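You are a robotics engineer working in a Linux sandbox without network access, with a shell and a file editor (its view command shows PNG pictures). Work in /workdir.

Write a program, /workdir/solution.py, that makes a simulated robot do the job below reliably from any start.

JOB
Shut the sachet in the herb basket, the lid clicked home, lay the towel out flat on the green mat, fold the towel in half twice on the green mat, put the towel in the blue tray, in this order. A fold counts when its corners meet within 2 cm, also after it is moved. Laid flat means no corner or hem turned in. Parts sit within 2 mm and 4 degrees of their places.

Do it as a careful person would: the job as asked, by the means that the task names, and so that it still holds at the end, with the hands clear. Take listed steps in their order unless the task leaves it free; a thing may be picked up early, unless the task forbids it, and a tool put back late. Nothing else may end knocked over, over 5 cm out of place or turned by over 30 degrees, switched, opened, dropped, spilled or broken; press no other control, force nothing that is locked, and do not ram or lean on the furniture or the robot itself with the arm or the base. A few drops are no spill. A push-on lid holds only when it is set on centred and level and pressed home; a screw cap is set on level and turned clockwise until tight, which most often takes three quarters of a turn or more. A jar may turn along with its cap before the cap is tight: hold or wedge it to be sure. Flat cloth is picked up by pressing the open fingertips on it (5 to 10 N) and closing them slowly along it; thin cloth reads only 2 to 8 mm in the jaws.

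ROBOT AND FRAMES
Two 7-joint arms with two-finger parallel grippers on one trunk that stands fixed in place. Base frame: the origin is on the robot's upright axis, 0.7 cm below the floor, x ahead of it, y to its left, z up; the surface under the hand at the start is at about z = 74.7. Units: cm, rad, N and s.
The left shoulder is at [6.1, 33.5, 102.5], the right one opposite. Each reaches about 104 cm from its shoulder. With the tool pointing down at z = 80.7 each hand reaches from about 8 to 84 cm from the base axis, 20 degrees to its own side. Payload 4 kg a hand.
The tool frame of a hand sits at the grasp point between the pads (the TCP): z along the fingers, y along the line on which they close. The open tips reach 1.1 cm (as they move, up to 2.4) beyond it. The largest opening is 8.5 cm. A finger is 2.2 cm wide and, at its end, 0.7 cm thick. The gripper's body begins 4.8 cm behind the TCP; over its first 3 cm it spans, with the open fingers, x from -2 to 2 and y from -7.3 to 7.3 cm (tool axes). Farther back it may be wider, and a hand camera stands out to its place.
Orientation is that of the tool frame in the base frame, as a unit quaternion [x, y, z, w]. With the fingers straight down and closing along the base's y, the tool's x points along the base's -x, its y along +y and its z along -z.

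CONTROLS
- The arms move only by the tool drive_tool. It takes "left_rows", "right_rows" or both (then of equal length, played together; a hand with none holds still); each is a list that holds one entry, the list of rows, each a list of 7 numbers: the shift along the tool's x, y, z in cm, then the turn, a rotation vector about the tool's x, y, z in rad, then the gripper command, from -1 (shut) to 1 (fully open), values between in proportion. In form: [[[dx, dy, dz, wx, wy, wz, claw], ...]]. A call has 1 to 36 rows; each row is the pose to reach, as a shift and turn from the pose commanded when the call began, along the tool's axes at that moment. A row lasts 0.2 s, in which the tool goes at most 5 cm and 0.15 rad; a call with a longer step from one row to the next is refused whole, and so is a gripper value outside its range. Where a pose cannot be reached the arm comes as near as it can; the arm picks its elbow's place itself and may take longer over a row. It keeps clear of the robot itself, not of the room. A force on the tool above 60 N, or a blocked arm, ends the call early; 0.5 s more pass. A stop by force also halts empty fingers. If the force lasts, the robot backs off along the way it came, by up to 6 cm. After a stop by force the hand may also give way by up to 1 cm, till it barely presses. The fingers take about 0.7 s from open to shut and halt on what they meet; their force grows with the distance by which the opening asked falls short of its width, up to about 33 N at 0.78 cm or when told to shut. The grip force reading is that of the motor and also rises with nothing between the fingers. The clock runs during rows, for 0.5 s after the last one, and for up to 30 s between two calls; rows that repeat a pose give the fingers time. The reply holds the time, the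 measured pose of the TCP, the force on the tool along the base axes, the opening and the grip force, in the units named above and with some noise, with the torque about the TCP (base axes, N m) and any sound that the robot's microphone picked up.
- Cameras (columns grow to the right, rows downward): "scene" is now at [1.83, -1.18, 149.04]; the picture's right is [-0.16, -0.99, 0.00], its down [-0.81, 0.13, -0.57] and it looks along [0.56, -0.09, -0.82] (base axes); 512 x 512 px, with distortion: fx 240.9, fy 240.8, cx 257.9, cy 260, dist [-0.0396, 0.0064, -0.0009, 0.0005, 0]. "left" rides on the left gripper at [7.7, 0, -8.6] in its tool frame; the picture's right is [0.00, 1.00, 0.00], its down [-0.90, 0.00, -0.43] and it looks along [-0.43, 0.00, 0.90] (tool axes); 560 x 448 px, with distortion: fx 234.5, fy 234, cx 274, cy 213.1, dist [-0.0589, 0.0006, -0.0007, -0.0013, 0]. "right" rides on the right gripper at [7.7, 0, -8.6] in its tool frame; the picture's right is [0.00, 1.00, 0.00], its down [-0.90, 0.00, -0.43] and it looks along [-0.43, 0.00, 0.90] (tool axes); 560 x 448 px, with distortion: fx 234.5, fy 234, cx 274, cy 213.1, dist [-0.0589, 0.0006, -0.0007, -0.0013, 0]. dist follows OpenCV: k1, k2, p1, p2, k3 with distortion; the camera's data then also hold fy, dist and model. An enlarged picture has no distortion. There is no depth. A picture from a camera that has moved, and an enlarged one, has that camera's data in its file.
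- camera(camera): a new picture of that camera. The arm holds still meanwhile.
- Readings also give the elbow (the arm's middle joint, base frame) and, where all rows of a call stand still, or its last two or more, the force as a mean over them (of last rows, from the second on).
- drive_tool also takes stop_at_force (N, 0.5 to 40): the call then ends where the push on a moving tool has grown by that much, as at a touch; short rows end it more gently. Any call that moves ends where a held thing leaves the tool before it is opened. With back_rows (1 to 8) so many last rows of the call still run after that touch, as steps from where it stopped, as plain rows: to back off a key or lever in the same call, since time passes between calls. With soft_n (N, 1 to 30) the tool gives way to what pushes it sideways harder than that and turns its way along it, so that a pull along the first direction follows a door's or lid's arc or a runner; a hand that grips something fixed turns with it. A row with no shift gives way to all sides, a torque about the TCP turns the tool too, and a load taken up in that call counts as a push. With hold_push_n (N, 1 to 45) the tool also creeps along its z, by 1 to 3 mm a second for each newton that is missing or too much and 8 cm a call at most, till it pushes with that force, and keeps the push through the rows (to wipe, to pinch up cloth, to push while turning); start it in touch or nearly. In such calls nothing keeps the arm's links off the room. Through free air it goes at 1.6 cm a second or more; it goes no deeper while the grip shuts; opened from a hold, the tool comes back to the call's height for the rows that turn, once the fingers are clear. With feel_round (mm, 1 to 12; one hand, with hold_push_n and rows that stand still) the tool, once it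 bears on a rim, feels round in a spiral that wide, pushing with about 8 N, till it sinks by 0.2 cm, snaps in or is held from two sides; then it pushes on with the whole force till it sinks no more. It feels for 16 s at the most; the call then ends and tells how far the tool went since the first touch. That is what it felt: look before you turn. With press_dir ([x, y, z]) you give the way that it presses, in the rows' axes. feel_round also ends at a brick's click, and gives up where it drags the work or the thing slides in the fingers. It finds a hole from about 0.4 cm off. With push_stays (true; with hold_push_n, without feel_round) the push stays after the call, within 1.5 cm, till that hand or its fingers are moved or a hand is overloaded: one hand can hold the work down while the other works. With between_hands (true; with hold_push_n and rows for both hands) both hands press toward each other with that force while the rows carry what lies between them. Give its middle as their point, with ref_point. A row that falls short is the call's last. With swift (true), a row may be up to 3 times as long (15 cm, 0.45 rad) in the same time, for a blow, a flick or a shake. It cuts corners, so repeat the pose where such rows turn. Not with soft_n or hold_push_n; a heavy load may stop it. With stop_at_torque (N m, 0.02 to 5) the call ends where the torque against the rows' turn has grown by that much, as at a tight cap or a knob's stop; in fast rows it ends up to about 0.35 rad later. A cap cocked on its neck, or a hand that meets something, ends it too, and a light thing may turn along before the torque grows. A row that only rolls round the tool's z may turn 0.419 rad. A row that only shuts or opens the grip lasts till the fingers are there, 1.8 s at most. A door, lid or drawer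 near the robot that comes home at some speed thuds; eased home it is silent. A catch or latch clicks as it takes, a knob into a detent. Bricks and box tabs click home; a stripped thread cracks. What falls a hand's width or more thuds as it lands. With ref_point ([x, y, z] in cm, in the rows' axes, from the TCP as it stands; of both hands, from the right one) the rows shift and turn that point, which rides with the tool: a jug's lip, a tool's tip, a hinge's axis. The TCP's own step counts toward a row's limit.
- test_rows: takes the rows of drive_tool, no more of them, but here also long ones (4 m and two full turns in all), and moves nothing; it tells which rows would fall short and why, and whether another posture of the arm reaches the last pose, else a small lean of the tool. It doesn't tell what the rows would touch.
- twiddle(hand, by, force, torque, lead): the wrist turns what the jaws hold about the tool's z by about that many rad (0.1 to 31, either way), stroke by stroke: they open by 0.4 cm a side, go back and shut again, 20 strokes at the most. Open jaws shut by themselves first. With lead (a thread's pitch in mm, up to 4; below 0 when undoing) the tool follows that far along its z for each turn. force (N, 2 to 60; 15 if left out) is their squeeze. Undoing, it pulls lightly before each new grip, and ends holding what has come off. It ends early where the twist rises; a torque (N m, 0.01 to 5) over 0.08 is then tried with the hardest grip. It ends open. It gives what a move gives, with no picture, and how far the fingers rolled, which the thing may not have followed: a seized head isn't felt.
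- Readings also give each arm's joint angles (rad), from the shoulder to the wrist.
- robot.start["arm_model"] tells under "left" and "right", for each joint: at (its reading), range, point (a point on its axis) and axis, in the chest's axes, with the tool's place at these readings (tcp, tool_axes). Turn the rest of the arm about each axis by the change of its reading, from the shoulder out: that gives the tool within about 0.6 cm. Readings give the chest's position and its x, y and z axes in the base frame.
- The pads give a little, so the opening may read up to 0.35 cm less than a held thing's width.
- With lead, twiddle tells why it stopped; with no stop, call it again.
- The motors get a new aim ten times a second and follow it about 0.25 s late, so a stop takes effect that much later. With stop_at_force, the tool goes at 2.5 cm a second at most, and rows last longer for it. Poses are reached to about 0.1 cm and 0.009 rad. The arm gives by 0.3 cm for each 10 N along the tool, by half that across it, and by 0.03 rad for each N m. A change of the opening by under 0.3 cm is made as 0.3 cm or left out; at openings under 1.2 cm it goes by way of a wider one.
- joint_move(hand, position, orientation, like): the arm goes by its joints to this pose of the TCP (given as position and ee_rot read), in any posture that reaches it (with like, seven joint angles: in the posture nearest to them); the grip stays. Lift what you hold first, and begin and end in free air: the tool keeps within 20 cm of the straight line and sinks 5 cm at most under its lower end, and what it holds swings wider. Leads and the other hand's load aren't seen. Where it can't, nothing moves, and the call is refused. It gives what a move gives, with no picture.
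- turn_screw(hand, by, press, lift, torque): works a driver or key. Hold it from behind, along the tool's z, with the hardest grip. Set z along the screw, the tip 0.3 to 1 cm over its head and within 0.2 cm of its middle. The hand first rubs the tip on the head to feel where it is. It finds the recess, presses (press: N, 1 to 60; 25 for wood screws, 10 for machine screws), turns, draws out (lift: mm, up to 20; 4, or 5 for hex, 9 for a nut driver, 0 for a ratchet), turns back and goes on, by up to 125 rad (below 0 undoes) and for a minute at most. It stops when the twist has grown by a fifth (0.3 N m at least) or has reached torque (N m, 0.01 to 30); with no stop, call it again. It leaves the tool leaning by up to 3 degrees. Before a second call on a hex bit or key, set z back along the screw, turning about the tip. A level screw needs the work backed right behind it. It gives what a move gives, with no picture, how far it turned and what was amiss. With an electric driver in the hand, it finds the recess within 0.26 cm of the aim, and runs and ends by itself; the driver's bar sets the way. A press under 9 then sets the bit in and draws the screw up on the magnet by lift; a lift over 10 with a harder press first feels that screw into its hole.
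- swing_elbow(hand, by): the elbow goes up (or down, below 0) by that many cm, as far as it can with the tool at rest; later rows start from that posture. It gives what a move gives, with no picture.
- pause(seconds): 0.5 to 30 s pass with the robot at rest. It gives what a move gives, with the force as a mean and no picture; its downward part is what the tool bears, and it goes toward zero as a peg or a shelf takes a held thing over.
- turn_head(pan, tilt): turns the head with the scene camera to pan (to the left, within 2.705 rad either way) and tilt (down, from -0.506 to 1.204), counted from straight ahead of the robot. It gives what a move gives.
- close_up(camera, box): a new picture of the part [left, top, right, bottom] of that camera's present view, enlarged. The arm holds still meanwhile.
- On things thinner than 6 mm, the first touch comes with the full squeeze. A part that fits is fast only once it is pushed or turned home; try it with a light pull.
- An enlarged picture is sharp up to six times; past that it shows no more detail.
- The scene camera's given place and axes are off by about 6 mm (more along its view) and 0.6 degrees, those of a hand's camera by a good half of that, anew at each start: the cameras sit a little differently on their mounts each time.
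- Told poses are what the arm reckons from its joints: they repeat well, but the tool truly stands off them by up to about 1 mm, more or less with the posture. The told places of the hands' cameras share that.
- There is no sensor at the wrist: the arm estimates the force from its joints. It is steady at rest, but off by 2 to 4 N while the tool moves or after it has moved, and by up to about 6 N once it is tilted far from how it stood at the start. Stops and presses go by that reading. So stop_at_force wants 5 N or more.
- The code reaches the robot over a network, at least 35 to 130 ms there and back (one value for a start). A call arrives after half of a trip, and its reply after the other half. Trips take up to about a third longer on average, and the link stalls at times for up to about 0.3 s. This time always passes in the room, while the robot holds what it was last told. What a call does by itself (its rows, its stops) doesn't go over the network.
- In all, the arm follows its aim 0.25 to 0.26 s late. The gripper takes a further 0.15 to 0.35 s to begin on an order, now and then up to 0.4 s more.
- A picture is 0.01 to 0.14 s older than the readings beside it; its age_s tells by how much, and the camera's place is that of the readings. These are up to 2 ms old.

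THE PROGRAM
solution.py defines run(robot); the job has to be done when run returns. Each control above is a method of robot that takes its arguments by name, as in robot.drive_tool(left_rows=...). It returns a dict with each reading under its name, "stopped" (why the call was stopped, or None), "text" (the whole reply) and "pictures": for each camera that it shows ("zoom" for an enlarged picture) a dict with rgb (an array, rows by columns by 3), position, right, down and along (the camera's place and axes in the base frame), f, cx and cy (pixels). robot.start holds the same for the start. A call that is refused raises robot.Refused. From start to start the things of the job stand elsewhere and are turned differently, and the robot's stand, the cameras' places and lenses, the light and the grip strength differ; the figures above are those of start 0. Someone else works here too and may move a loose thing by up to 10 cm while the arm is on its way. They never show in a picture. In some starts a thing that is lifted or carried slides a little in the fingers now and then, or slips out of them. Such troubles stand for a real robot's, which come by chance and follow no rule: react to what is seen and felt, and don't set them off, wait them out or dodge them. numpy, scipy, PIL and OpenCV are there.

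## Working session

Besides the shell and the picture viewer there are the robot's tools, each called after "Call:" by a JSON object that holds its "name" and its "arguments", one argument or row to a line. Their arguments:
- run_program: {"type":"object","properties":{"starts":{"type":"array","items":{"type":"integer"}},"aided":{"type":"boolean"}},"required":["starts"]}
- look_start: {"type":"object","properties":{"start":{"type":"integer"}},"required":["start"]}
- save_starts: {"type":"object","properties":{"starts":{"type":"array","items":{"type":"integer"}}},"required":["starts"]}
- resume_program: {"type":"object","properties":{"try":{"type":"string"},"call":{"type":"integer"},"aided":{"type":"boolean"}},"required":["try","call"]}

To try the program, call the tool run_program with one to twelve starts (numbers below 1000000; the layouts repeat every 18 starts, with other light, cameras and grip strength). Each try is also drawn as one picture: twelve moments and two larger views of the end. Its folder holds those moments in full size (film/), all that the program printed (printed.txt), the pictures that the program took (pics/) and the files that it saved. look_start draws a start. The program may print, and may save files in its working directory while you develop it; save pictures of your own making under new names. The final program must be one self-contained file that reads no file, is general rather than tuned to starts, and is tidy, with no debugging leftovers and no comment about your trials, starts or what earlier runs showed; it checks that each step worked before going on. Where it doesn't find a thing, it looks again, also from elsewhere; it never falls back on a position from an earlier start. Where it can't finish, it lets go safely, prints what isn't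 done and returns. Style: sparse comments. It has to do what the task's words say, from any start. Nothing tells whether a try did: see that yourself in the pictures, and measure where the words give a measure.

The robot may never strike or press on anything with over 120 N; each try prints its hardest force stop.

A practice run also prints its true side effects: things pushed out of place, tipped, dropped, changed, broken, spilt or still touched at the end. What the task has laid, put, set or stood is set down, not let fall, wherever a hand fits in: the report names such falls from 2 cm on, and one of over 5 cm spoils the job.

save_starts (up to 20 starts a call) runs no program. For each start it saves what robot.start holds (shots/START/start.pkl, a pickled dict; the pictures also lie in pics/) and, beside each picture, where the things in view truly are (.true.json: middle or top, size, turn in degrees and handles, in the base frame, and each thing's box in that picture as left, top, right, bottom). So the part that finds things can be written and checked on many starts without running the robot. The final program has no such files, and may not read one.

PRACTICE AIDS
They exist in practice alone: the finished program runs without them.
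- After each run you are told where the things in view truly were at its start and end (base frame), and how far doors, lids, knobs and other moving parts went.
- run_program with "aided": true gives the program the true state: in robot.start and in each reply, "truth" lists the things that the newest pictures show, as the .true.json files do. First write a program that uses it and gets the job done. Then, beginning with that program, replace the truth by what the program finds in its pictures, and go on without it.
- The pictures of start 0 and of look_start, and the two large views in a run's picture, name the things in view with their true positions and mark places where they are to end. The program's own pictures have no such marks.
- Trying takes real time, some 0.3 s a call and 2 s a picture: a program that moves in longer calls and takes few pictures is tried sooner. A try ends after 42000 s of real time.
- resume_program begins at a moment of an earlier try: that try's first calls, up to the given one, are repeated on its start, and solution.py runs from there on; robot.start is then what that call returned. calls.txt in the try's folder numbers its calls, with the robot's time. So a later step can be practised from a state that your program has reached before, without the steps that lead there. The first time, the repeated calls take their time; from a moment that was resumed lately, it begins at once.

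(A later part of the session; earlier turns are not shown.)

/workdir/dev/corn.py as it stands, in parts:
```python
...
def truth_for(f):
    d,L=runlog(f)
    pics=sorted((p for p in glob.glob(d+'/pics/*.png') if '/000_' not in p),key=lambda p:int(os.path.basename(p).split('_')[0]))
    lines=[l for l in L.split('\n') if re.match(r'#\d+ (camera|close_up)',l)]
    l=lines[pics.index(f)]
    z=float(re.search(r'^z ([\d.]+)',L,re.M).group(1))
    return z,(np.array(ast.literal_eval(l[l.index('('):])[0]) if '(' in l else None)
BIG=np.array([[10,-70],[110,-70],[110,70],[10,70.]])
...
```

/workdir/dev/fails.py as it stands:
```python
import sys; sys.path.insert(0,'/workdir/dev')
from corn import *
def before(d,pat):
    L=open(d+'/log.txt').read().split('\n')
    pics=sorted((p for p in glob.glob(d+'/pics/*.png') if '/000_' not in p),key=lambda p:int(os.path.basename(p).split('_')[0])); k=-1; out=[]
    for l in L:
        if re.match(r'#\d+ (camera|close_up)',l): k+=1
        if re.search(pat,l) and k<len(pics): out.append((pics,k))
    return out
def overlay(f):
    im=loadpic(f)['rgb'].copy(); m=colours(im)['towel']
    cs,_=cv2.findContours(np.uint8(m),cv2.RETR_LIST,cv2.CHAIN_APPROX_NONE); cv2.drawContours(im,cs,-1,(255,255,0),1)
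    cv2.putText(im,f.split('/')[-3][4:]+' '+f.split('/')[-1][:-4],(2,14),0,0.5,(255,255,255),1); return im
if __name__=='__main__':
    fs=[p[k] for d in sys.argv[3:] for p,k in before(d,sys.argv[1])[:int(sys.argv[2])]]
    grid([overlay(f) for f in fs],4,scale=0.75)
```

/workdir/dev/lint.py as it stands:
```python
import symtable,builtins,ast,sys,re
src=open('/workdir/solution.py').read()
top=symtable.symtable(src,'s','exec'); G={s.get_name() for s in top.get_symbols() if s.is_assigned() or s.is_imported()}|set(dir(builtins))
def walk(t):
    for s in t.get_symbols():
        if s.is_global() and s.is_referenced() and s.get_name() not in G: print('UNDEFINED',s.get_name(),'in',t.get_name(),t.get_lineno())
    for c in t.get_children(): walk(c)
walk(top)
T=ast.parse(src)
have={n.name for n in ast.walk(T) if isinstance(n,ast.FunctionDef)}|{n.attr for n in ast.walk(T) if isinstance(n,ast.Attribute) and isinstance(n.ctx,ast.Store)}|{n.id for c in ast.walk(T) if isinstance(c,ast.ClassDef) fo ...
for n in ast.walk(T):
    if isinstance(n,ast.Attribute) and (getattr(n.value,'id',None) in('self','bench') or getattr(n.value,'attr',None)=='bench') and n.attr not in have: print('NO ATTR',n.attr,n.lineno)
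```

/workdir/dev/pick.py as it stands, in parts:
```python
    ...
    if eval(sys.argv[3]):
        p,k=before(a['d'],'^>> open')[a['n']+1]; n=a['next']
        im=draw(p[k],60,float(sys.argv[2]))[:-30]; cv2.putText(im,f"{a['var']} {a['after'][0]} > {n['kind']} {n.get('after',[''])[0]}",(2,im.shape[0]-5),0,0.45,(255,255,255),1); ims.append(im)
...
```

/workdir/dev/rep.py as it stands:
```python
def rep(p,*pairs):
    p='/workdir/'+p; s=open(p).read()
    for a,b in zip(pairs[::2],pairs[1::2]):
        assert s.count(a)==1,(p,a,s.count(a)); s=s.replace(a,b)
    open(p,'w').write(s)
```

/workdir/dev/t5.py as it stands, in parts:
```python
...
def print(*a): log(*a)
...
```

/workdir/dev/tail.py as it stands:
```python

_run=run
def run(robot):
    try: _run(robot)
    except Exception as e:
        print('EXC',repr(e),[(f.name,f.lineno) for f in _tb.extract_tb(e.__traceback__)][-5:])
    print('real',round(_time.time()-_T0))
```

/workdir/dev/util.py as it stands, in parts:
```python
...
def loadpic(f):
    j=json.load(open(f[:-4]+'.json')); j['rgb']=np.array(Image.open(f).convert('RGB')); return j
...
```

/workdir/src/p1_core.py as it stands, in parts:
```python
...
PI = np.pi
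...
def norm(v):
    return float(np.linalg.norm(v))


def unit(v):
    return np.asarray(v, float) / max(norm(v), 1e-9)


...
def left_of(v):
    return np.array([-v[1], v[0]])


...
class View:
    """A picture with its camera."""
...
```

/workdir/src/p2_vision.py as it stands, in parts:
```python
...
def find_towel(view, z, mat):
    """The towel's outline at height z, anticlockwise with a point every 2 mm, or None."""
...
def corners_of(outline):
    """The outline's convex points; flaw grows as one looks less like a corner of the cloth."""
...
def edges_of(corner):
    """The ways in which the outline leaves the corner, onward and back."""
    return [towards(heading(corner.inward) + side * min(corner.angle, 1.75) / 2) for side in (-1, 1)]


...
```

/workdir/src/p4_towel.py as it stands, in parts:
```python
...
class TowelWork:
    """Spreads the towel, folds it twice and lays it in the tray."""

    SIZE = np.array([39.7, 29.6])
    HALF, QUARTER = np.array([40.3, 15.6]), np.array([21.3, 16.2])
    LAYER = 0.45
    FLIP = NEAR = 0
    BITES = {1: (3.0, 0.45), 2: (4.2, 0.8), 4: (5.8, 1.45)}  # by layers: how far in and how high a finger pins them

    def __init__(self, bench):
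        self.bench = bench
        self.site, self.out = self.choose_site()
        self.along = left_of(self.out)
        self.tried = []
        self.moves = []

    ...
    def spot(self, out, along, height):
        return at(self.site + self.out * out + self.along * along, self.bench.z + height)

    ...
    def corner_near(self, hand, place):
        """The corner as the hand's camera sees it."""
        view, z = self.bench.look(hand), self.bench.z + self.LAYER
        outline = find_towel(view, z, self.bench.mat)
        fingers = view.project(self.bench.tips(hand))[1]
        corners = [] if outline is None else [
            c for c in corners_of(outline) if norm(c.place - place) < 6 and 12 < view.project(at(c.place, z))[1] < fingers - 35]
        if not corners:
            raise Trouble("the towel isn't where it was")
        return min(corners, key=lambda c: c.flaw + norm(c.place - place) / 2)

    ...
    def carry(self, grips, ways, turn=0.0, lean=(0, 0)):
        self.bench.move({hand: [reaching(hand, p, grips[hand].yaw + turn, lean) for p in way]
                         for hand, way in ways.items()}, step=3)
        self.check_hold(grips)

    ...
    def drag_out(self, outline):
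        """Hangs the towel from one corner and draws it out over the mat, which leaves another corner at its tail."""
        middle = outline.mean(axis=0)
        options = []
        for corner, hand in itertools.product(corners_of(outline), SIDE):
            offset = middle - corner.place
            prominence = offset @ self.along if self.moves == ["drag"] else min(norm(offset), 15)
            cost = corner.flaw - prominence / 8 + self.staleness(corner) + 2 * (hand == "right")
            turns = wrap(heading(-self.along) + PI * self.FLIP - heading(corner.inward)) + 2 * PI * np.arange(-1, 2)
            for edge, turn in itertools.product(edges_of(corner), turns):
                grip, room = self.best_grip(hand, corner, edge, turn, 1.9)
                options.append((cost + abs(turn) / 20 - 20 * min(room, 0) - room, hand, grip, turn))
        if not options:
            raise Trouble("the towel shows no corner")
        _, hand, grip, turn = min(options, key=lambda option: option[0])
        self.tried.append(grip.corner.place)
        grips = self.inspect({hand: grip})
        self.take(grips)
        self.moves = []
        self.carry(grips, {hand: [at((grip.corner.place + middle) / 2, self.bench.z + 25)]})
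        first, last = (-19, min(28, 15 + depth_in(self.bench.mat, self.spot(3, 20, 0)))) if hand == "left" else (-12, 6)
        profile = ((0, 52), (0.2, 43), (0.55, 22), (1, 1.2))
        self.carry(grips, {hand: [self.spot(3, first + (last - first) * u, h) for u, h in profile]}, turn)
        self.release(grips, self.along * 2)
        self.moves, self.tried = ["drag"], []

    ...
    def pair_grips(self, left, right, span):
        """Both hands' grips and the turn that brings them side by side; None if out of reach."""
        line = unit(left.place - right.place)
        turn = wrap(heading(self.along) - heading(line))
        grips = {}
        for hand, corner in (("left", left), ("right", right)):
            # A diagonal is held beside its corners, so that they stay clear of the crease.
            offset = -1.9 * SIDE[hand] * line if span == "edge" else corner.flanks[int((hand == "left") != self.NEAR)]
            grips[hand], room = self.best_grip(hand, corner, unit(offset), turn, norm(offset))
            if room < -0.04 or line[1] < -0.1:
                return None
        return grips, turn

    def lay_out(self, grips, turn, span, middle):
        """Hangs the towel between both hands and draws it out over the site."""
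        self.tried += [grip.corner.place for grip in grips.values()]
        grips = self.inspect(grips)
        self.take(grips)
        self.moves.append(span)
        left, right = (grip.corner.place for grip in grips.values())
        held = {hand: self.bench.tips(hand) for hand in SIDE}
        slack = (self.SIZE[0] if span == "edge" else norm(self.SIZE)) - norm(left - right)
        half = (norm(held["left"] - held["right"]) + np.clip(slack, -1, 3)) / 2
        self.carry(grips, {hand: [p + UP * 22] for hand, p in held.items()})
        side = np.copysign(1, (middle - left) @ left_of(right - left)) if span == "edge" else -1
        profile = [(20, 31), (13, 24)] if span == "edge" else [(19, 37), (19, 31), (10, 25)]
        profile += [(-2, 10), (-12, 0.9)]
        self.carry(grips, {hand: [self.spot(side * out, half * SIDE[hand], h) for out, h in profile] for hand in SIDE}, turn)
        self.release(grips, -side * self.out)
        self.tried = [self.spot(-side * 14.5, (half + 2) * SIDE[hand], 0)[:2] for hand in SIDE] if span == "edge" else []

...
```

```bash
cd /workdir && PYTHONPATH=dev python3 - <<'E'
from rep import rep
rep('src/p4_towel.py','int((hand == "left") != self.NEAR)','int(hand == "left")',
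' + PI * self.FLIP','','    FLIP = NEAR = 0\n','',
'fingers - 35]','fingers - 22]',
'''        profile = ((0, 52), (0.2, 43), (0.55, 22), (1, 1.2))
        self.carry(grips, {hand: [self.spot(3, first + (last - first) * u, h) for u, h in profile]}, turn)
''','''        way = [self.spot(9 - 8 * u, first + (last - first) * u, h) for u, h in ((0, 51), (0.2, 43), (0.55, 22), (1, 1.2))]
        for part in (way[:1], way[1:]):
            self.carry(grips, {hand: part}, turn)
''',
'''        profile = [(20, 31), (13, 24)] if span == "edge" else [(19, 37), (19, 31), (10, 25)]
        profile += [(-2, 10), (-12, 0.9)]
''','''        profile = {"edge": ((20, 31), (13, 24), (-2, 10), (-12, 0.9)),
                   "diagonal": ((19, 37), (19, 31), (6, 25), (-6, 10), (-16, 0.9))}[span]
''')
E
cat > dev/pairs.py <<'E'
import sys; sys.path.insert(0,'/workdir/dev')
from fails import *
import pickle
if not os.path.exists('dev/outl.pkl'):
    D=[]
    for d in sorted(glob.glob('runs/04[358]_*')+glob.glob('runs/05[01]_*')):
        for p,k in before(d,'^>> open'):
            z,C=truth_for(p[k]); v=View(loadpic(p[k])); o=find_towel(v,z+0.45,BIG)
            if o is not None and C is not None: D.append((p[k],o,C))
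    pickle.dump(D,open('dev/outl.pkl','wb'))
D=pickle.load(open('dev/outl.pkl','rb'))
def pairs(outline,ang,fl,short,good,ask,wid):
    corners=[c for c in corners_of(outline) if c.angle<ang and c.flaw<fl]
    for a,b in itertools.permutations(corners,2):
        gap,way=norm(b.place-a.place),unit(b.place-a.place); across=(outline-a.place)@left_of(way)
        if across.max()<-across.min(): continue
        askew=np.arccos(np.clip([edges_of(a)[0]@way,-edges_of(b)[1]@way],-1,1))
        if -short<gap-39.7<2 and across.max()>wid and min(4*askew+[a.flaw,b.flaw])<good and askew.max()<ask:
            yield a.flaw+b.flaw-across.min()/8+abs(gap-39.7)/3,a,b
for P in [(2.2,2.5,5.5,1.8,0.85,20),(2.5,3,5.5,1.8,0.85,20),(2.5,3,8,1.8,0.85,20),(2.5,3,8,2.4,0.85,20),(2.5,3,8,2.4,1.1,20),(2.5,3,8,2.4,0.85,17),(2.5,3,7,2.8,0.85,20),(2.5,3,9,1.8,0.85,20)]:
    n=collections.Counter()
    for f,o,C in D:
        ps=sorted(pairs(o,*P),key=lambda p:p[0])
        if ps and ps[0][0]<8:
            d=np.linalg.norm(C[:,None,:2]-[c.place for c in ps[0][1:]],axis=-1)
            e=min(max(d[i,0],d[j,1]) for i,j in ((0,3),(3,0),(1,2),(2,1)))
            n['true' if e<2.5 else 'near' if e<7 else 'false']+=1
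    print(P,len(D),sorted(n.items()))
E
python3 dev/pairs.py
```

```text
(2.2, 2.5, 5.5, 1.8, 0.85, 20) 694 [('false', 15), ('near', 11), ('true', 163)]
(2.5, 3, 5.5, 1.8, 0.85, 20) 694 [('false', 18), ('near', 16), ('true', 164)]
(2.5, 3, 8, 1.8, 0.85, 20) 694 [('false', 31), ('near', 22), ('true', 171)]
(2.5, 3, 8, 2.4, 0.85, 20) 694 [('false', 44), ('near', 24), ('true', 173)]
(2.5, 3, 8, 2.4, 1.1, 20) 694 [('false', 48), ('near', 27), ('true', 172)]
(2.5, 3, 8, 2.4, 0.85, 17) 694 [('false', 98), ('near', 34), ('true', 190)]
(2.5, 3, 7, 2.8, 0.85, 20) 694 [('false', 35), ('near', 24), ('true', 170)]
(2.5, 3, 9, 1.8, 0.85, 20) 694 [('false', 37), ('near', 24), ('true', 171)]
```

```bash
cd /workdir && ls && wc -l src/*.py && cat dev/mk.sh dev/t1.py dev/tl.py
```

```text
dev
pics
runs
shots
solution.py
src
start0
  282 src/p1_core.py
  214 src/p2_vision.py
  246 src/p3_basket.py
  380 src/p4_towel.py
   14 src/p5_main.py
 1136 total
#!/bin/bash
cd /workdir; cat src/p*.py dev/hooks.py "$@" dev/tail.py > solution.py; python3 dev/lint.py; date
LIMIT=2200
def _rdy(b,r): log('z',round(b.z,2),b.mount_error['left'],b.mount_error['right'])
around(Bench,'get_ready',None,_rdy)
def _run(w): log('site',w.site,round(heading(w.out),1))
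around(TowelWork,'run',_run)
DETAIL=False
def _sq(w,hand,corner,edge):
    w.bench.look('scene'); C=tr(w.bench)[0][w.K]; M=np.array([edge,-left_of(edge)]).T
    log('>> J',''.join('(%.1f %.1f)'%tuple((C[k]-C[1])[:2]@M) for k in (2,3,0)),'%.1f'%max(norm((a-b)[:2]) for a in C for b in C))
around(TowelWork,'square_up',_sq,lambda w,r,*a:_sq(w,*a))
def tr(b):
    t=b.truth['towel']; return np.array(t['own_corners']),t['lies_open'],round(t['top_z']-b.z,1)
def around(cls,name,before=None,after=None):
    f=getattr(cls,name)
    def g(s,*a,**k):
        if before: before(s,*a,**k)
        r=f(s,*a,**k)
        if after: after(s,r,*a,**k)
        return r
    setattr(cls,name,g)
def snap(b,r=16,c=None):
    v=b.look('scene'); c=b.truth['towel']['centre'] if c is None else c
    b.zoom('scene',v,[np.add(c,d) for d in itertools.product((-r,r),(-r,r),(0,))])
def _take(s,grips):
    C=tr(s.bench)[0][:,:2]; o=[]
    for h,(c,*_) in grips.items():
        d=np.linalg.norm(C-c.place,axis=1); o.append(f'{h[0]}:c{d.argmin()}+{d.min():.1f}')
    if not s.stage: log('>> take',*o)
def _took(s,r,grips):
    if s.stage: log('>> o',*[s.bench.opening(h) for h in grips])
    if s.stage=='T' and DETAIL: detail(s,'grip',grips)
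def detail(s,tag,hands):
    b=s.bench; snap(b,9 if len(hands)==1 else 22,np.mean([b.tips(h) for h in hands],axis=0)); C=tr(b)[0][s.K]
    log('%%',s.stage,tag,*[fm(s,C[k]-C[1]) for k in (2,3,0)],'tips',*[fm(s,b.tips(h)-C[1]) for h in hands],*[b.opening(h) for h in hands])
DETAIL=True
TowelWork.stage=None
around(TowelWork,'take',_take,_took)
def _rel(s,hands,away):
    if s.stage and DETAIL: detail(s,'held',hands)
around(TowelWork,'release',_rel)
def _flat(w,o):
    w.stage=None; C,op,top=tr(w.bench)
    log('>> open',op,'top',top,'area',round(area(o)/1175,2),'true',np.linalg.norm(C-np.roll(C,1,0),axis=1))
around(TowelWork,'flat_edges',_flat)
def _cn(s,c,hand,place):
    C=tr(s.bench)[0]; k=np.linalg.norm(C[:,:2]-c.place,axis=1).argmin()
    log('corner',hand,k,'err',c.place-C[k,:2],'prior',place-C[k,:2],'h',round(C[k,2]-s.bench.z,1),'flaw',round(c.flaw,1))
around(TowelWork,'corner_near',None,_cn)
def order(w):
    C=tr(w.bench)[0][:,:2]; m=C.mean(0)
    return [int(np.argmax((C-m)@(w.along*a+w.out*o))) for a,o in ((1,-1),(-1,-1),(-1,1),(1,1))]
def fm(w,d): return '(%.1f %.1f %.1f)'%(d[:2]@w.out,-d[:2]@w.along,d[2])
def rel(w,o,*a):
    if not w.stage: return
    C=tr(w.bench)[0][w.K]
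    if w.stage=='T' and hasattr(w,'turn'): C=C@Rotation.from_rotvec([0,0,w.turn]).as_matrix()
    s=fm(w,C[3]-C[0])+fm(w,C[2]-C[1]) if w.stage=='F1' else ''.join(fm(w,C[k]-C[1]) for k in (2,3,0))+' max %.1f'%max(norm((a-b)[:2]) for a in C for b in C)
    log('>>',w.stage,s,'top',tr(w.bench)[2],bounding_box(o)[2].round(1))
around(TowelWork,'survey',None,rel)
def _f1(w,*a): w.K=order(w); w.stage='F1'; log('K',w.K)
around(TowelWork,'fold_lengthwise',_f1)
def _fc(w,r,size,h): w.stage='F2' if size[0]>30 else 'T'
around(TowelWork,'folded_corners',None,_fc)
def _carry(w,grips,ways,turn=0.0,lean=None): w.turn=turn
around(TowelWork,'carry',_carry)
def _tray(b,r,hand):
    t=b.truth['blue tray']; log('tray err',b.tray-(t.get('centre') or t.get('top'))[:2],b.basket[:2]-b.truth['herb basket']['centre'][:2])
around(Bench,'inspect_tray',None,_tray)
```

```bash
cd /workdir && cat src/p1_core.py src/p2_vision.py
```

```text
"""Shuts the sachet in the herb basket, spreads the towel, folds it twice and lays it in the tray.

Lengths are in cm, angles in rad. A tool pose is the vector [x, y, z, yaw, lean x, lean y, opening]:
yaw is the heading of the camera's side, lean the way the fingers point, as an angle from straight down.
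"""
import collections
import contextlib
import itertools

import cv2
import numpy as np
from scipy import ndimage
from scipy.optimize import least_squares
from scipy.spatial.transform import Rotation

PI = np.pi
UP = np.array([0.0, 0.0, 1.0])
SIDE = {"left": 1, "right": -1}
OTHER = {"left": "right", "right": "left"}
UPPER_ARM, FOREARM, HAND = 42.08, 31.43, 30.95
WIDE = 8.5


class Trouble(Exception):
    """A step went wrong and may be tried again."""


def persist(step, recover, times):
    for left in range(times - 1, -1, -1):
        try:
            return step()
        except Trouble as trouble:
            with contextlib.suppress(Trouble):
                recover()
            if not left:
                raise
            print(f"{trouble}; trying again")


def norm(v):
    return float(np.linalg.norm(v))


def unit(v):
    return np.asarray(v, float) / max(norm(v), 1e-9)


def heading(v):
    return float(np.arctan2(v[1], v[0]))


def towards(angle):
    return np.array([np.cos(angle), np.sin(angle)])


def left_of(v):
    return np.array([-v[1], v[0]])


def wrap(angle, period=2 * PI):
    return (angle + period / 2) % period - period / 2


def at(xy, z):
    return np.array([xy[0], xy[1], z], float)


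def pose(p, yaw, lean=(0, 0), opening=WIDE):
    return np.array([*p, yaw, *lean, opening], float)


def moved(q, shift=(0, 0, 0), opening=None):
    return np.array([*(q[:3] + shift), *q[3:6], q[6] if opening is None else opening])


def lean_matrix(lean):
    return Rotation.from_rotvec([lean[1], -lean[0], 0]).as_matrix()


def tool_axes(q):
    c, s = towards(q[3])
    return lean_matrix(q[4:6]) @ np.array([[c, s, 0], [s, -c, 0], [0, 0, -1]])


def tip_length(opening):
    """How far the fingertips reach beyond the TCP."""
    return 1.1 + 0.935 * (np.sqrt(5.715 ** 2 - (opening / 2 - 0.49) ** 2) - 4.3)


def tips_at(p, yaw, lean=(0, 0), opening=0.0):
    """The pose that has the point between the fingertips at p."""
    q = pose(p, yaw, lean, opening)
    return moved(q, -tool_axes(q)[:, 2] * tip_length(opening))


def shoulder(hand):
    return np.array([6.1, 33.5 * SIDE[hand], 102.5])


def outward(hand, p):
    return unit(p[:2] - shoulder(hand)[:2])


def ease(hand, q):
    """Room left to the arm's nearest limit, roughly in rad; below 0 the pose is out of reach."""
    z = tool_axes(q)[:, 2]
    wrist = q[:3] - HAND * z - shoulder(hand)
    d = norm(wrist)
    if not 24.5 < d < 73:
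        return min(d - 24.5, 73 - d) / 10
    bend = np.arccos((d * d + FOREARM ** 2 - UPPER_ARM ** 2) / (2 * d * FOREARM))
    slope = np.arcsin(wrist[2] / d) - bend
    forearm = at(unit(wrist[:2]) * np.cos(slope), np.sin(slope))
    return min(1.65 - np.arccos(np.clip(forearm @ z, -1, 1)), (d - 24.5) / 10, (73 - d) / 10,
               1.25 + SIDE[hand] * heading(wrist), 2.5 - abs(q[3] - heading(wrist)))


def least_lean(hand, points, yaw, lean=(0, 0), level=False):
    """The lean nearest the given one with which the fingertips reach all the points; level keeps both tips level."""
    out = outward(hand, np.mean(points, axis=0))
    if level:
        out = towards(yaw) * np.copysign(1, out @ towards(yaw))
    options = [lean + out * a for a in sorted(np.arange(-0.4, 1.1, 0.04), key=abs)]
    rooms = []
    for option in options:
        rooms.append(min(ease(hand, tips_at(p, yaw, option)) for p in points))
        if rooms[-1] >= 0.08:
            return option
    return options[int(np.argmax(rooms))]


def reaching(hand, p, yaw, lean=(0, 0), opening=0.0):
    return tips_at(p, yaw, least_lean(hand, [p], yaw, lean), opening)


def over_view(q, place):
    """The pose shifted so that the hand's camera looks down on the place as steeply as its view allows."""
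    camera, side = q[:3] + tool_axes(q) @ [7.7, 0, -8.6], towards(q[3])
    return moved(q, at(place[:2] + (1.5 + 20 * max(0, -q[4:6] @ side)) * side - camera[:2], 0))


class View:
    """A picture with its camera."""

    def __init__(self, picture, shift=0.0):
        self.rgb = np.asarray(picture["rgb"], np.uint8)
        self.origin = np.asarray(picture["position"], float) + shift
        self.axes = np.array([picture["right"], picture["down"], picture["along"]], float)
        self.focal = np.array([picture["f"], picture.get("fy") or picture["f"]])
        self.centre = np.array([picture["cx"], picture["cy"]])
        self.dist = np.zeros(5) if picture.get("dist") is None else np.asarray(picture["dist"], float)

    def distort(self, xy):
        k1, k2, p1, p2, k3 = self.dist
        x, y = xy[..., 0], xy[..., 1]
        r2 = np.minimum(x * x + y * y, 4.0)
        g = 1 + r2 * (k1 + r2 * (k2 + r2 * k3))
        return np.stack([x * g + 2 * p1 * x * y + p2 * (r2 + 2 * x * x),
                         y * g + p1 * (r2 + 2 * y * y) + 2 * p2 * x * y], -1)

    def project(self, points):
        c = (np.asarray(points, float) - self.origin) @ self.axes.T
        return self.distort(c[..., :2] / np.maximum(c[..., 2:], 0.1)) * self.focal + self.centre

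    def rays(self, pixels):
        seen = (np.asarray(pixels, float) - self.centre) / self.focal
        xy = seen
        for _ in range(8):
            xy = xy + seen - self.distort(xy)
        return xy @ self.axes[:2] + self.axes[2]

    def on_plane(self, pixels, z):
        rays = self.rays(pixels)
        return self.origin[:2] + rays[..., :2] * (z - self.origin[2]) / np.minimum(rays[..., 2:], -0.02)

    def sample(self, points):
        """Colours at a grid of points; black outside the picture."""
        return cv2.remap(self.rgb, self.project(points).astype(np.float32), None, cv2.INTER_LINEAR)


class Body:
    """The robot's arms and cameras."""

    def __init__(self, robot):
        self.robot = robot
        self.state = robot.start
        self.asked = {hand: WIDE for hand in SIDE}
        self.mount_error = {camera: np.zeros(3) for camera in ("left", "right", "scene")}

    def call(self, control, **arguments):
        try:
            reply = getattr(self.robot, control)(**arguments)
        except self.robot.Refused as refusal:
            raise Trouble(f"{control} was refused: {refusal}")
        if "left_position" in reply:
            self.state = reply
        return reply

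    def position(self, hand):
        return np.array(self.state[hand + "_position"], float)

    def axes(self, hand):
        return Rotation.from_quat(self.state[hand + "_ee_rot"]).as_matrix()

    def opening(self, hand):
        return self.state[hand + "_opening"]

    def joints(self, hand):
        return np.array(self.state[hand + "_joint angles"], float)

    def heard(self, *sounds):
        return any(line.startswith("heard") and sound in line
                   for line in self.state["text"].splitlines() for sound in sounds)

    def tips(self, hand):
        return self.position(hand) + self.axes(hand)[:, 2] * tip_length(self.opening(hand))

    def pose(self, hand):
        p, axes = self.position(hand), self.axes(hand)
        lean = unit(axes[:2, 2]) * np.arccos(np.clip(-axes[2, 2], -1, 1))
        ahead = heading(outward(hand, p - HAND * axes[:, 2]))
        yaw = ahead + wrap(heading(lean_matrix(lean).T @ axes[:, 0]) - ahead)
        return pose(p, yaw, lean, self.asked[hand])

    def drive(self, paths, **options):
        """Plays one pose a row for each hand; tells whether the robot stopped early."""
        for first in range(0, len(next(iter(paths.values()))), 36):
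            rows = {}
            for hand, path in paths.items():
                p, back = self.position(hand), self.axes(hand).T
                part = path[first:first + 36]
                rows[hand + "_rows"] = [[
                    np.r_[back @ (q[:3] - p), Rotation.from_matrix(back @ tool_axes(q)).as_rotvec(),
                          np.clip(2 * q[6] / WIDE - 1, -1, 1)].tolist() for q in part]]
                self.asked[hand] = part[-1][6]
            if self.call("drive_tool", **rows, **options)["stopped"]:
                return True
            for hand, path in paths.items():
                if not options and norm(self.position(hand) - path[first:first + 36][-1][:3]) > 1.5:
                    return True
        return False

    def move(self, ways, step=4.5, **options):
        """Takes the hands through their waypoints together, at most step cm a row."""
        now = {hand: self.pose(hand) for hand in ways}
        paths = {hand: [] for hand in ways}
        for aims in zip(*ways.values()):
            gaps = {hand: aim - now[hand] for hand, aim in zip(ways, aims)}
            n = 1 + int(max(max(norm(g[:3]) / step, (abs(g[3]) + norm(g[4:6])) / 0.14) for g in gaps.values()))
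            for hand, gap in gaps.items():
                paths[hand] += [now[hand] + gap * (k + 1) / n for k in range(n)]
                now[hand] = now[hand] + gap
        stopped = self.drive(paths, **options)
        if options:
            return stopped
        if not self.state["stopped"] and 0.7 < max(norm(self.position(hand) - now[hand][:3]) for hand in now) < 4:
            stopped = self.drive({hand: [(self.pose(hand) + q) / 2, q] for hand, q in now.items()})
        if stopped:
            raise Trouble(f"a move ended early: {self.state['stopped'] or 'out of reach'}")
        return False

    def go(self, hand, *way, **options):
        return self.move({hand: way}, **options)

    def grip(self, opening, *hands):
        self.drive({hand: [moved(self.pose(hand), opening=opening)] for hand in hands})

    def look(self, camera):
        picture = self.call("camera", camera=camera)["pictures"][camera]
        return self.view(camera, picture)

    def view(self, camera, picture):
        error = self.mount_error[camera]
        return View(picture, error if camera == "scene" else self.axes(camera) @ error)

    def zoom(self, camera, view, points):
        """A close-up of the part of the view that holds the points."""
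        pixels, size = view.project(points), np.array(view.rgb.shape[1::-1])
        half = size / 2 * min(1.0, np.max(np.ptp(pixels, axis=0) / size))
        middle = np.clip((pixels.min(axis=0) + pixels.max(axis=0)) / 2, half, size - half)
        box = [int(v) for v in (*(middle - half), *(middle + half))]
        return self.view(camera, self.call("close_up", camera=camera, box=box)["pictures"]["zoom"])


TRAY_SIZE, TRAY_RIM, TRAY_FLOOR = np.array([36.0, 26.0]), 3.5, 0.4
BASKET_HEIGHT, LID_SEAT = 4.4, 3.6
PROFILES = {  # (radius, height over the foot) of what makes a part's outline
    "sachet": [(1.4, 0.0), (1.83, 0.45), (1.83, 2.75), (1.4, 3.2)],
    "lid": [(2.8, 0.0), (2.8, 1.0), (0.8, 2.7)],
    "basket": [(2.15, 0.0), (2.77, 3.3), (2.77, 3.6), (2.45, 4.4)],
}
COMPASS = towards(np.linspace(0, 2 * PI, 48, endpoint=False)).T


def disc(size):
    return cv2.getStructuringElement(cv2.MORPH_ELLIPSE, (size, size))


def tints(rgb):
    logs = np.log(cv2.GaussianBlur(rgb.astype(np.float32), (0, 0), 0.8) + 6)
    return logs[..., 0] - logs[..., 1], logs[..., 2] - logs[..., 1]


def colours(rgb):
    """A mask for each thing's colour; the mat serves as the white balance."""
    red, blue = tints(rgb)
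    mat = (red < -0.08) & (blue + red / 2 < -0.15) & (abs(blue - red - 0.05) < 0.25)
    light = np.median(rgb[..., 1])
    if mat.mean() > 0.05:
        light = np.median(rgb[..., 1][mat])
        red = red - np.clip(np.median(red[mat]) + 0.27, -0.12, 0.12)
        blue = blue - np.clip(np.median(blue[mat]) + 0.19, -0.12, 0.12)
    cool, green = blue - red, -blue - red / 2
    pink = (red > 0.12) & (blue > -0.11 - 0.15 * red)
    lit = cv2.morphologyEx(np.uint8(pink & (rgb[..., 0] > 0.9 * light)), cv2.MORPH_CLOSE, disc(21))
    return {
        "mat": (abs(cool - 0.05) < 0.22) & (green > 0.18),
        "tray": (cool > 0.24) & (green < 0.13),
        "towel": pink & (lit > 0),
        "olive": (cool < -0.17) & (green > 0.22),
        "teal": (cool > 0.25) & (green > 0.13),
        "greenish": (cool > -0.1) & (green > 0.1) & (red < -0.1),
        "grey": (cool < 0.2) & (green < 0.19) & (red < 0.25),
        "not blue": cool < 0.07,
    }


def part_masks(name, masks):
    """Several masks for a part, as glare or its background may spoil one."""
    return {"sachet": [masks["olive"]], "lid": [masks["teal"], masks["greenish"]],
            "basket": [masks["grey"], masks["grey"] & masks["not blue"], masks["not blue"]]}[name]


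def blobs(mask, speck=3):
    """Outer contours in pixels, the largest first."""
    mask = cv2.morphologyEx(cv2.medianBlur(np.uint8(mask), 3), cv2.MORPH_OPEN, disc(speck))
    contours, _ = cv2.findContours(mask, cv2.RETR_LIST, cv2.CHAIN_APPROX_NONE)
    outer = [c for c in contours if cv2.contourArea(c, True) < -20]
    return [c[:, 0].astype(float) for c in sorted(outer, key=cv2.contourArea, reverse=True)]


def area(polygon):
    return cv2.contourArea(np.float32(polygon))


def depth_in(polygon, p):
    return cv2.pointPolygonTest(np.float32(polygon), (float(p[0]), float(p[1])), True)


def bounding_box(polygon):
    """Middle, long axis (leftward) and size of the smallest rectangle round the polygon."""
    middle, size, degrees = cv2.minAreaRect(np.float32(polygon))
    axis = towards(np.radians(degrees) + (PI / 2 if size[0] < size[1] else 0))
    return np.array(middle), axis * np.copysign(1, axis[1]), np.array(sorted(size, reverse=True))


def rectangle(middle, axis, size):
    return np.array([middle + axis * a * size[0] / 2 + left_of(axis) * b * size[1] / 2
                     for a, b in ((1, 1), (-1, 1), (-1, -1), (1, -1))])


def fit_solid(view, pixels, solid, guess):
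    """Fits a convex solid's outline to a blob; gives its parameters and the misfit in cm."""
    seen = (pixels @ COMPASS.T).max(axis=0) + 0.4
    pixel = (solid(guess).mean(axis=0) - view.origin) @ view.axes[2] / view.focal[0]
    fit = least_squares(lambda x: (view.project(solid(x)) @ COMPASS.T).max(axis=0) - seen, guess,
                        loss="soft_l1", max_nfev=30)
    return fit.x, np.percentile(abs(fit.fun), 75) * abs(pixel)


def part_solid(name, foot):
    return np.concatenate([np.c_[COMPASS * r, np.full(len(COMPASS), h)] for r, h in PROFILES[name]]) + foot


def find_part(view, name, z, near, within, tolerance, any_height=False):
    """The middle of the part's foot, or None."""
    radius, height = PROFILES[name][1]
    best, least = None, tolerance
    for pixels in itertools.chain(*(blobs(mask, 5)[:25] for mask in part_masks(name, colours(view.rgb)))):
        polygon = view.on_plane(pixels, z + height)
        middle = polygon.mean(axis=0)
        if norm(middle - near[:2]) < within and 0.5 < area(polygon) / (PI * radius ** 2) < 3.5:
            x, misfit = fit_solid(view, pixels, lambda x: part_solid(name, [*x, z][:3]),
                                  at(middle, z) if any_height else middle)
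            if misfit < least:
                best, least = np.array([*x, z][:3]), misfit
    return best


def find_mat(view, z):
    polygons = [view.on_plane(p, z) for p in blobs(colours(view.rgb)["mat"], 5)[:6]]
    polygons = [p for p in polygons if area(p) > 150 and np.abs(p).max() < 150]
    if not polygons or area(polygons[0]) < 1500:
        return None
    return cv2.convexHull(np.float32(np.concatenate(polygons)))[:, 0].astype(float)


def find_tray(view, z, mat):
    """The tray's middle and long axis, or None."""
    def solid(x):
        return np.array([at(p, z + h) for p in rectangle(x[:2], towards(x[2]), TRAY_SIZE) for h in (0.3, TRAY_RIM)])

    masks = colours(view.rgb)
    for pixels in blobs(ndimage.binary_closing(masks["tray"] | masks["teal"]))[:4]:
        middle, axis, size = bounding_box(view.on_plane(pixels, z + TRAY_RIM))
        if depth_in(mat, middle) > 0 and size[1] > 15:
            x, misfit = fit_solid(view, pixels, solid, np.array([*middle, heading(axis)]))
            if misfit < 1.5:
                return x[:2], towards(x[2])
    return None


def finger_outline(opening):
    """Points on the open fingertips' outline as the hand's camera sees it, in the tool's axes."""
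    y, z = opening / 2, tip_length(opening)
    edges = [((0.83, y + 0.8, z - 0.5), (0.83, y + 0.8, z - 0.1)), ((0.83, y + 0.7, z), (0.83, y + 0.2, z)),
             ((0.7, y, z), (-0.7, y, z)), ((-1.07, y, z - 0.4), (-1.07, y, z - 2.2))]
    side = np.concatenate([np.linspace(a, b, 10) for a, b in edges])
    return np.concatenate([side, side * [1, -1, 1]])


def camera_offset(view, fingers):
    """How far the camera truly is from its told place, by where it sees the fingertips against the mat."""
    red, blue = tints(view.rgb)
    green = np.uint8(np.clip(-(red + blue) * 250 + 60, 0, 255))
    _, behind = cv2.threshold(cv2.medianBlur(green, 5), 0, 1, cv2.THRESH_OTSU)
    field = ndimage.distance_transform_edt(behind) - ndimage.distance_transform_edt(1 - behind)
    field = ndimage.gaussian_filter(field - np.sign(field) / 2, 1)

    def misses(offset):
        u, v = view.project(fingers - offset).T
        return np.r_[ndimage.map_coordinates(field, [v, u], order=1, mode="nearest"), offset]

    fits = [least_squares(misses, guess, loss="soft_l1") for guess in itertools.product((-0.3, 0.3), repeat=3)]
    best = min(fits, key=lambda fit: fit.cost)
    return best.x if np.percentile(abs(best.fun), 75) < 3.5 else None


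Corner = collections.namedtuple("Corner", "place inward angle flaw flanks")


def find_towel(view, z, mat):
    """The towel's outline at height z, anticlockwise with a point every 2 mm, or None."""
    for pixels in blobs(colours(view.rgb)["towel"], 3)[:6]:
        outline = view.on_plane(pixels, z)
        if area(outline) > 10 and depth_in(mat, np.median(outline, axis=0)) > -3:
            outline = outline[::int(np.sign(cv2.contourArea(np.float32(outline), True)))]
            outline = ndimage.gaussian_filter1d(outline, 1, axis=0, mode="wrap")
            run = np.cumsum(np.linalg.norm(outline - np.roll(outline, 1, axis=0), axis=1))
            return np.stack([np.interp(np.arange(0, run[-1], 0.2), run, v, period=run[-1]) for v in outline.T], -1)
    return None


def fit_line(points):
    """A point on the line, its direction along the points, and how far they stray from it."""
    middle = points.mean(axis=0)
    way = np.linalg.svd(points - middle, full_matrices=False)[2][0]
    return middle, way * np.copysign(1, way @ (points[-1] - points[0])), np.std(points @ left_of(way))


def corners_of(outline):
    """The outline's convex points; flaw grows as one looks less like a corner of the cloth."""
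    back, ahead = (np.roll(outline, k, axis=0) - outline for k in (9, -9))
    angles = (np.arctan2(*back.T[::-1]) - np.arctan2(*ahead.T[::-1])) % (2 * PI)
    corners = []
    for i in np.flatnonzero((angles == ndimage.minimum_filter1d(angles, 15, mode="wrap")) & (angles < 2.5)):
        (p, a, bend_a), (q, b, bend_b) = (fit_line(outline.take(i + k * np.arange(3, 16), axis=0, mode="wrap"))
                                          for k in (-1, 1))
        angle, inward = np.arccos(np.clip(a @ b, -1, 1)), unit(a + b)
        tip = p + a * np.linalg.lstsq(np.c_[a, -b], q - p, rcond=None)[0][0]
        blunt = np.linalg.norm(outline - tip, axis=1).min()
        flaw = max(angle - 1.6, 0) * 2 + max(1.3 - angle, 0) + blunt * np.sin(angle / 2) * 2 + (bend_a + bend_b) * 3
        place = tip if norm(tip - outline[i]) < 0.8 else outline[i]
        corners.append(Corner(place, inward, angle, flaw, outline.take([i + 35, i - 35], axis=0, mode="wrap") - place))
    return corners


def edges_of(corner):
    """The ways in which the outline leaves the corner, onward and back."""
    return [towards(heading(corner.inward) + side * min(corner.angle, 1.75) / 2) for side in (-1, 1)]


def bulge(outline, a, b):
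    """How far the outline strays from the straight line on its way from a to b."""
    i, j = (np.argmin(np.linalg.norm(outline - p, axis=1)) for p in (a, b))
    return np.abs((np.roll(outline, -i, axis=0)[:(j - i) % len(outline) + 1] - a) @ left_of(unit(b - a))).max()


def quadrilateral(outline, size):
    """The near left, near right, far right and far left corner; None unless the outline is a rectangle of that size."""
    corners, box = corners_of(outline), bounding_box(outline)
    picks = [min(range(len(corners)), key=lambda k: norm(corners[k].place - p), default=None) for p in rectangle(*box)]
    if len(set(picks)) < 4 or abs(box[2] - size).max() > 2.5:
        return None
    quad = [corners[k] for k in picks]
    return quad if all(bulge(outline, a.place, b.place) < 1.8 for a, b in zip(quad, quad[1:] + quad[:1])) else None
```

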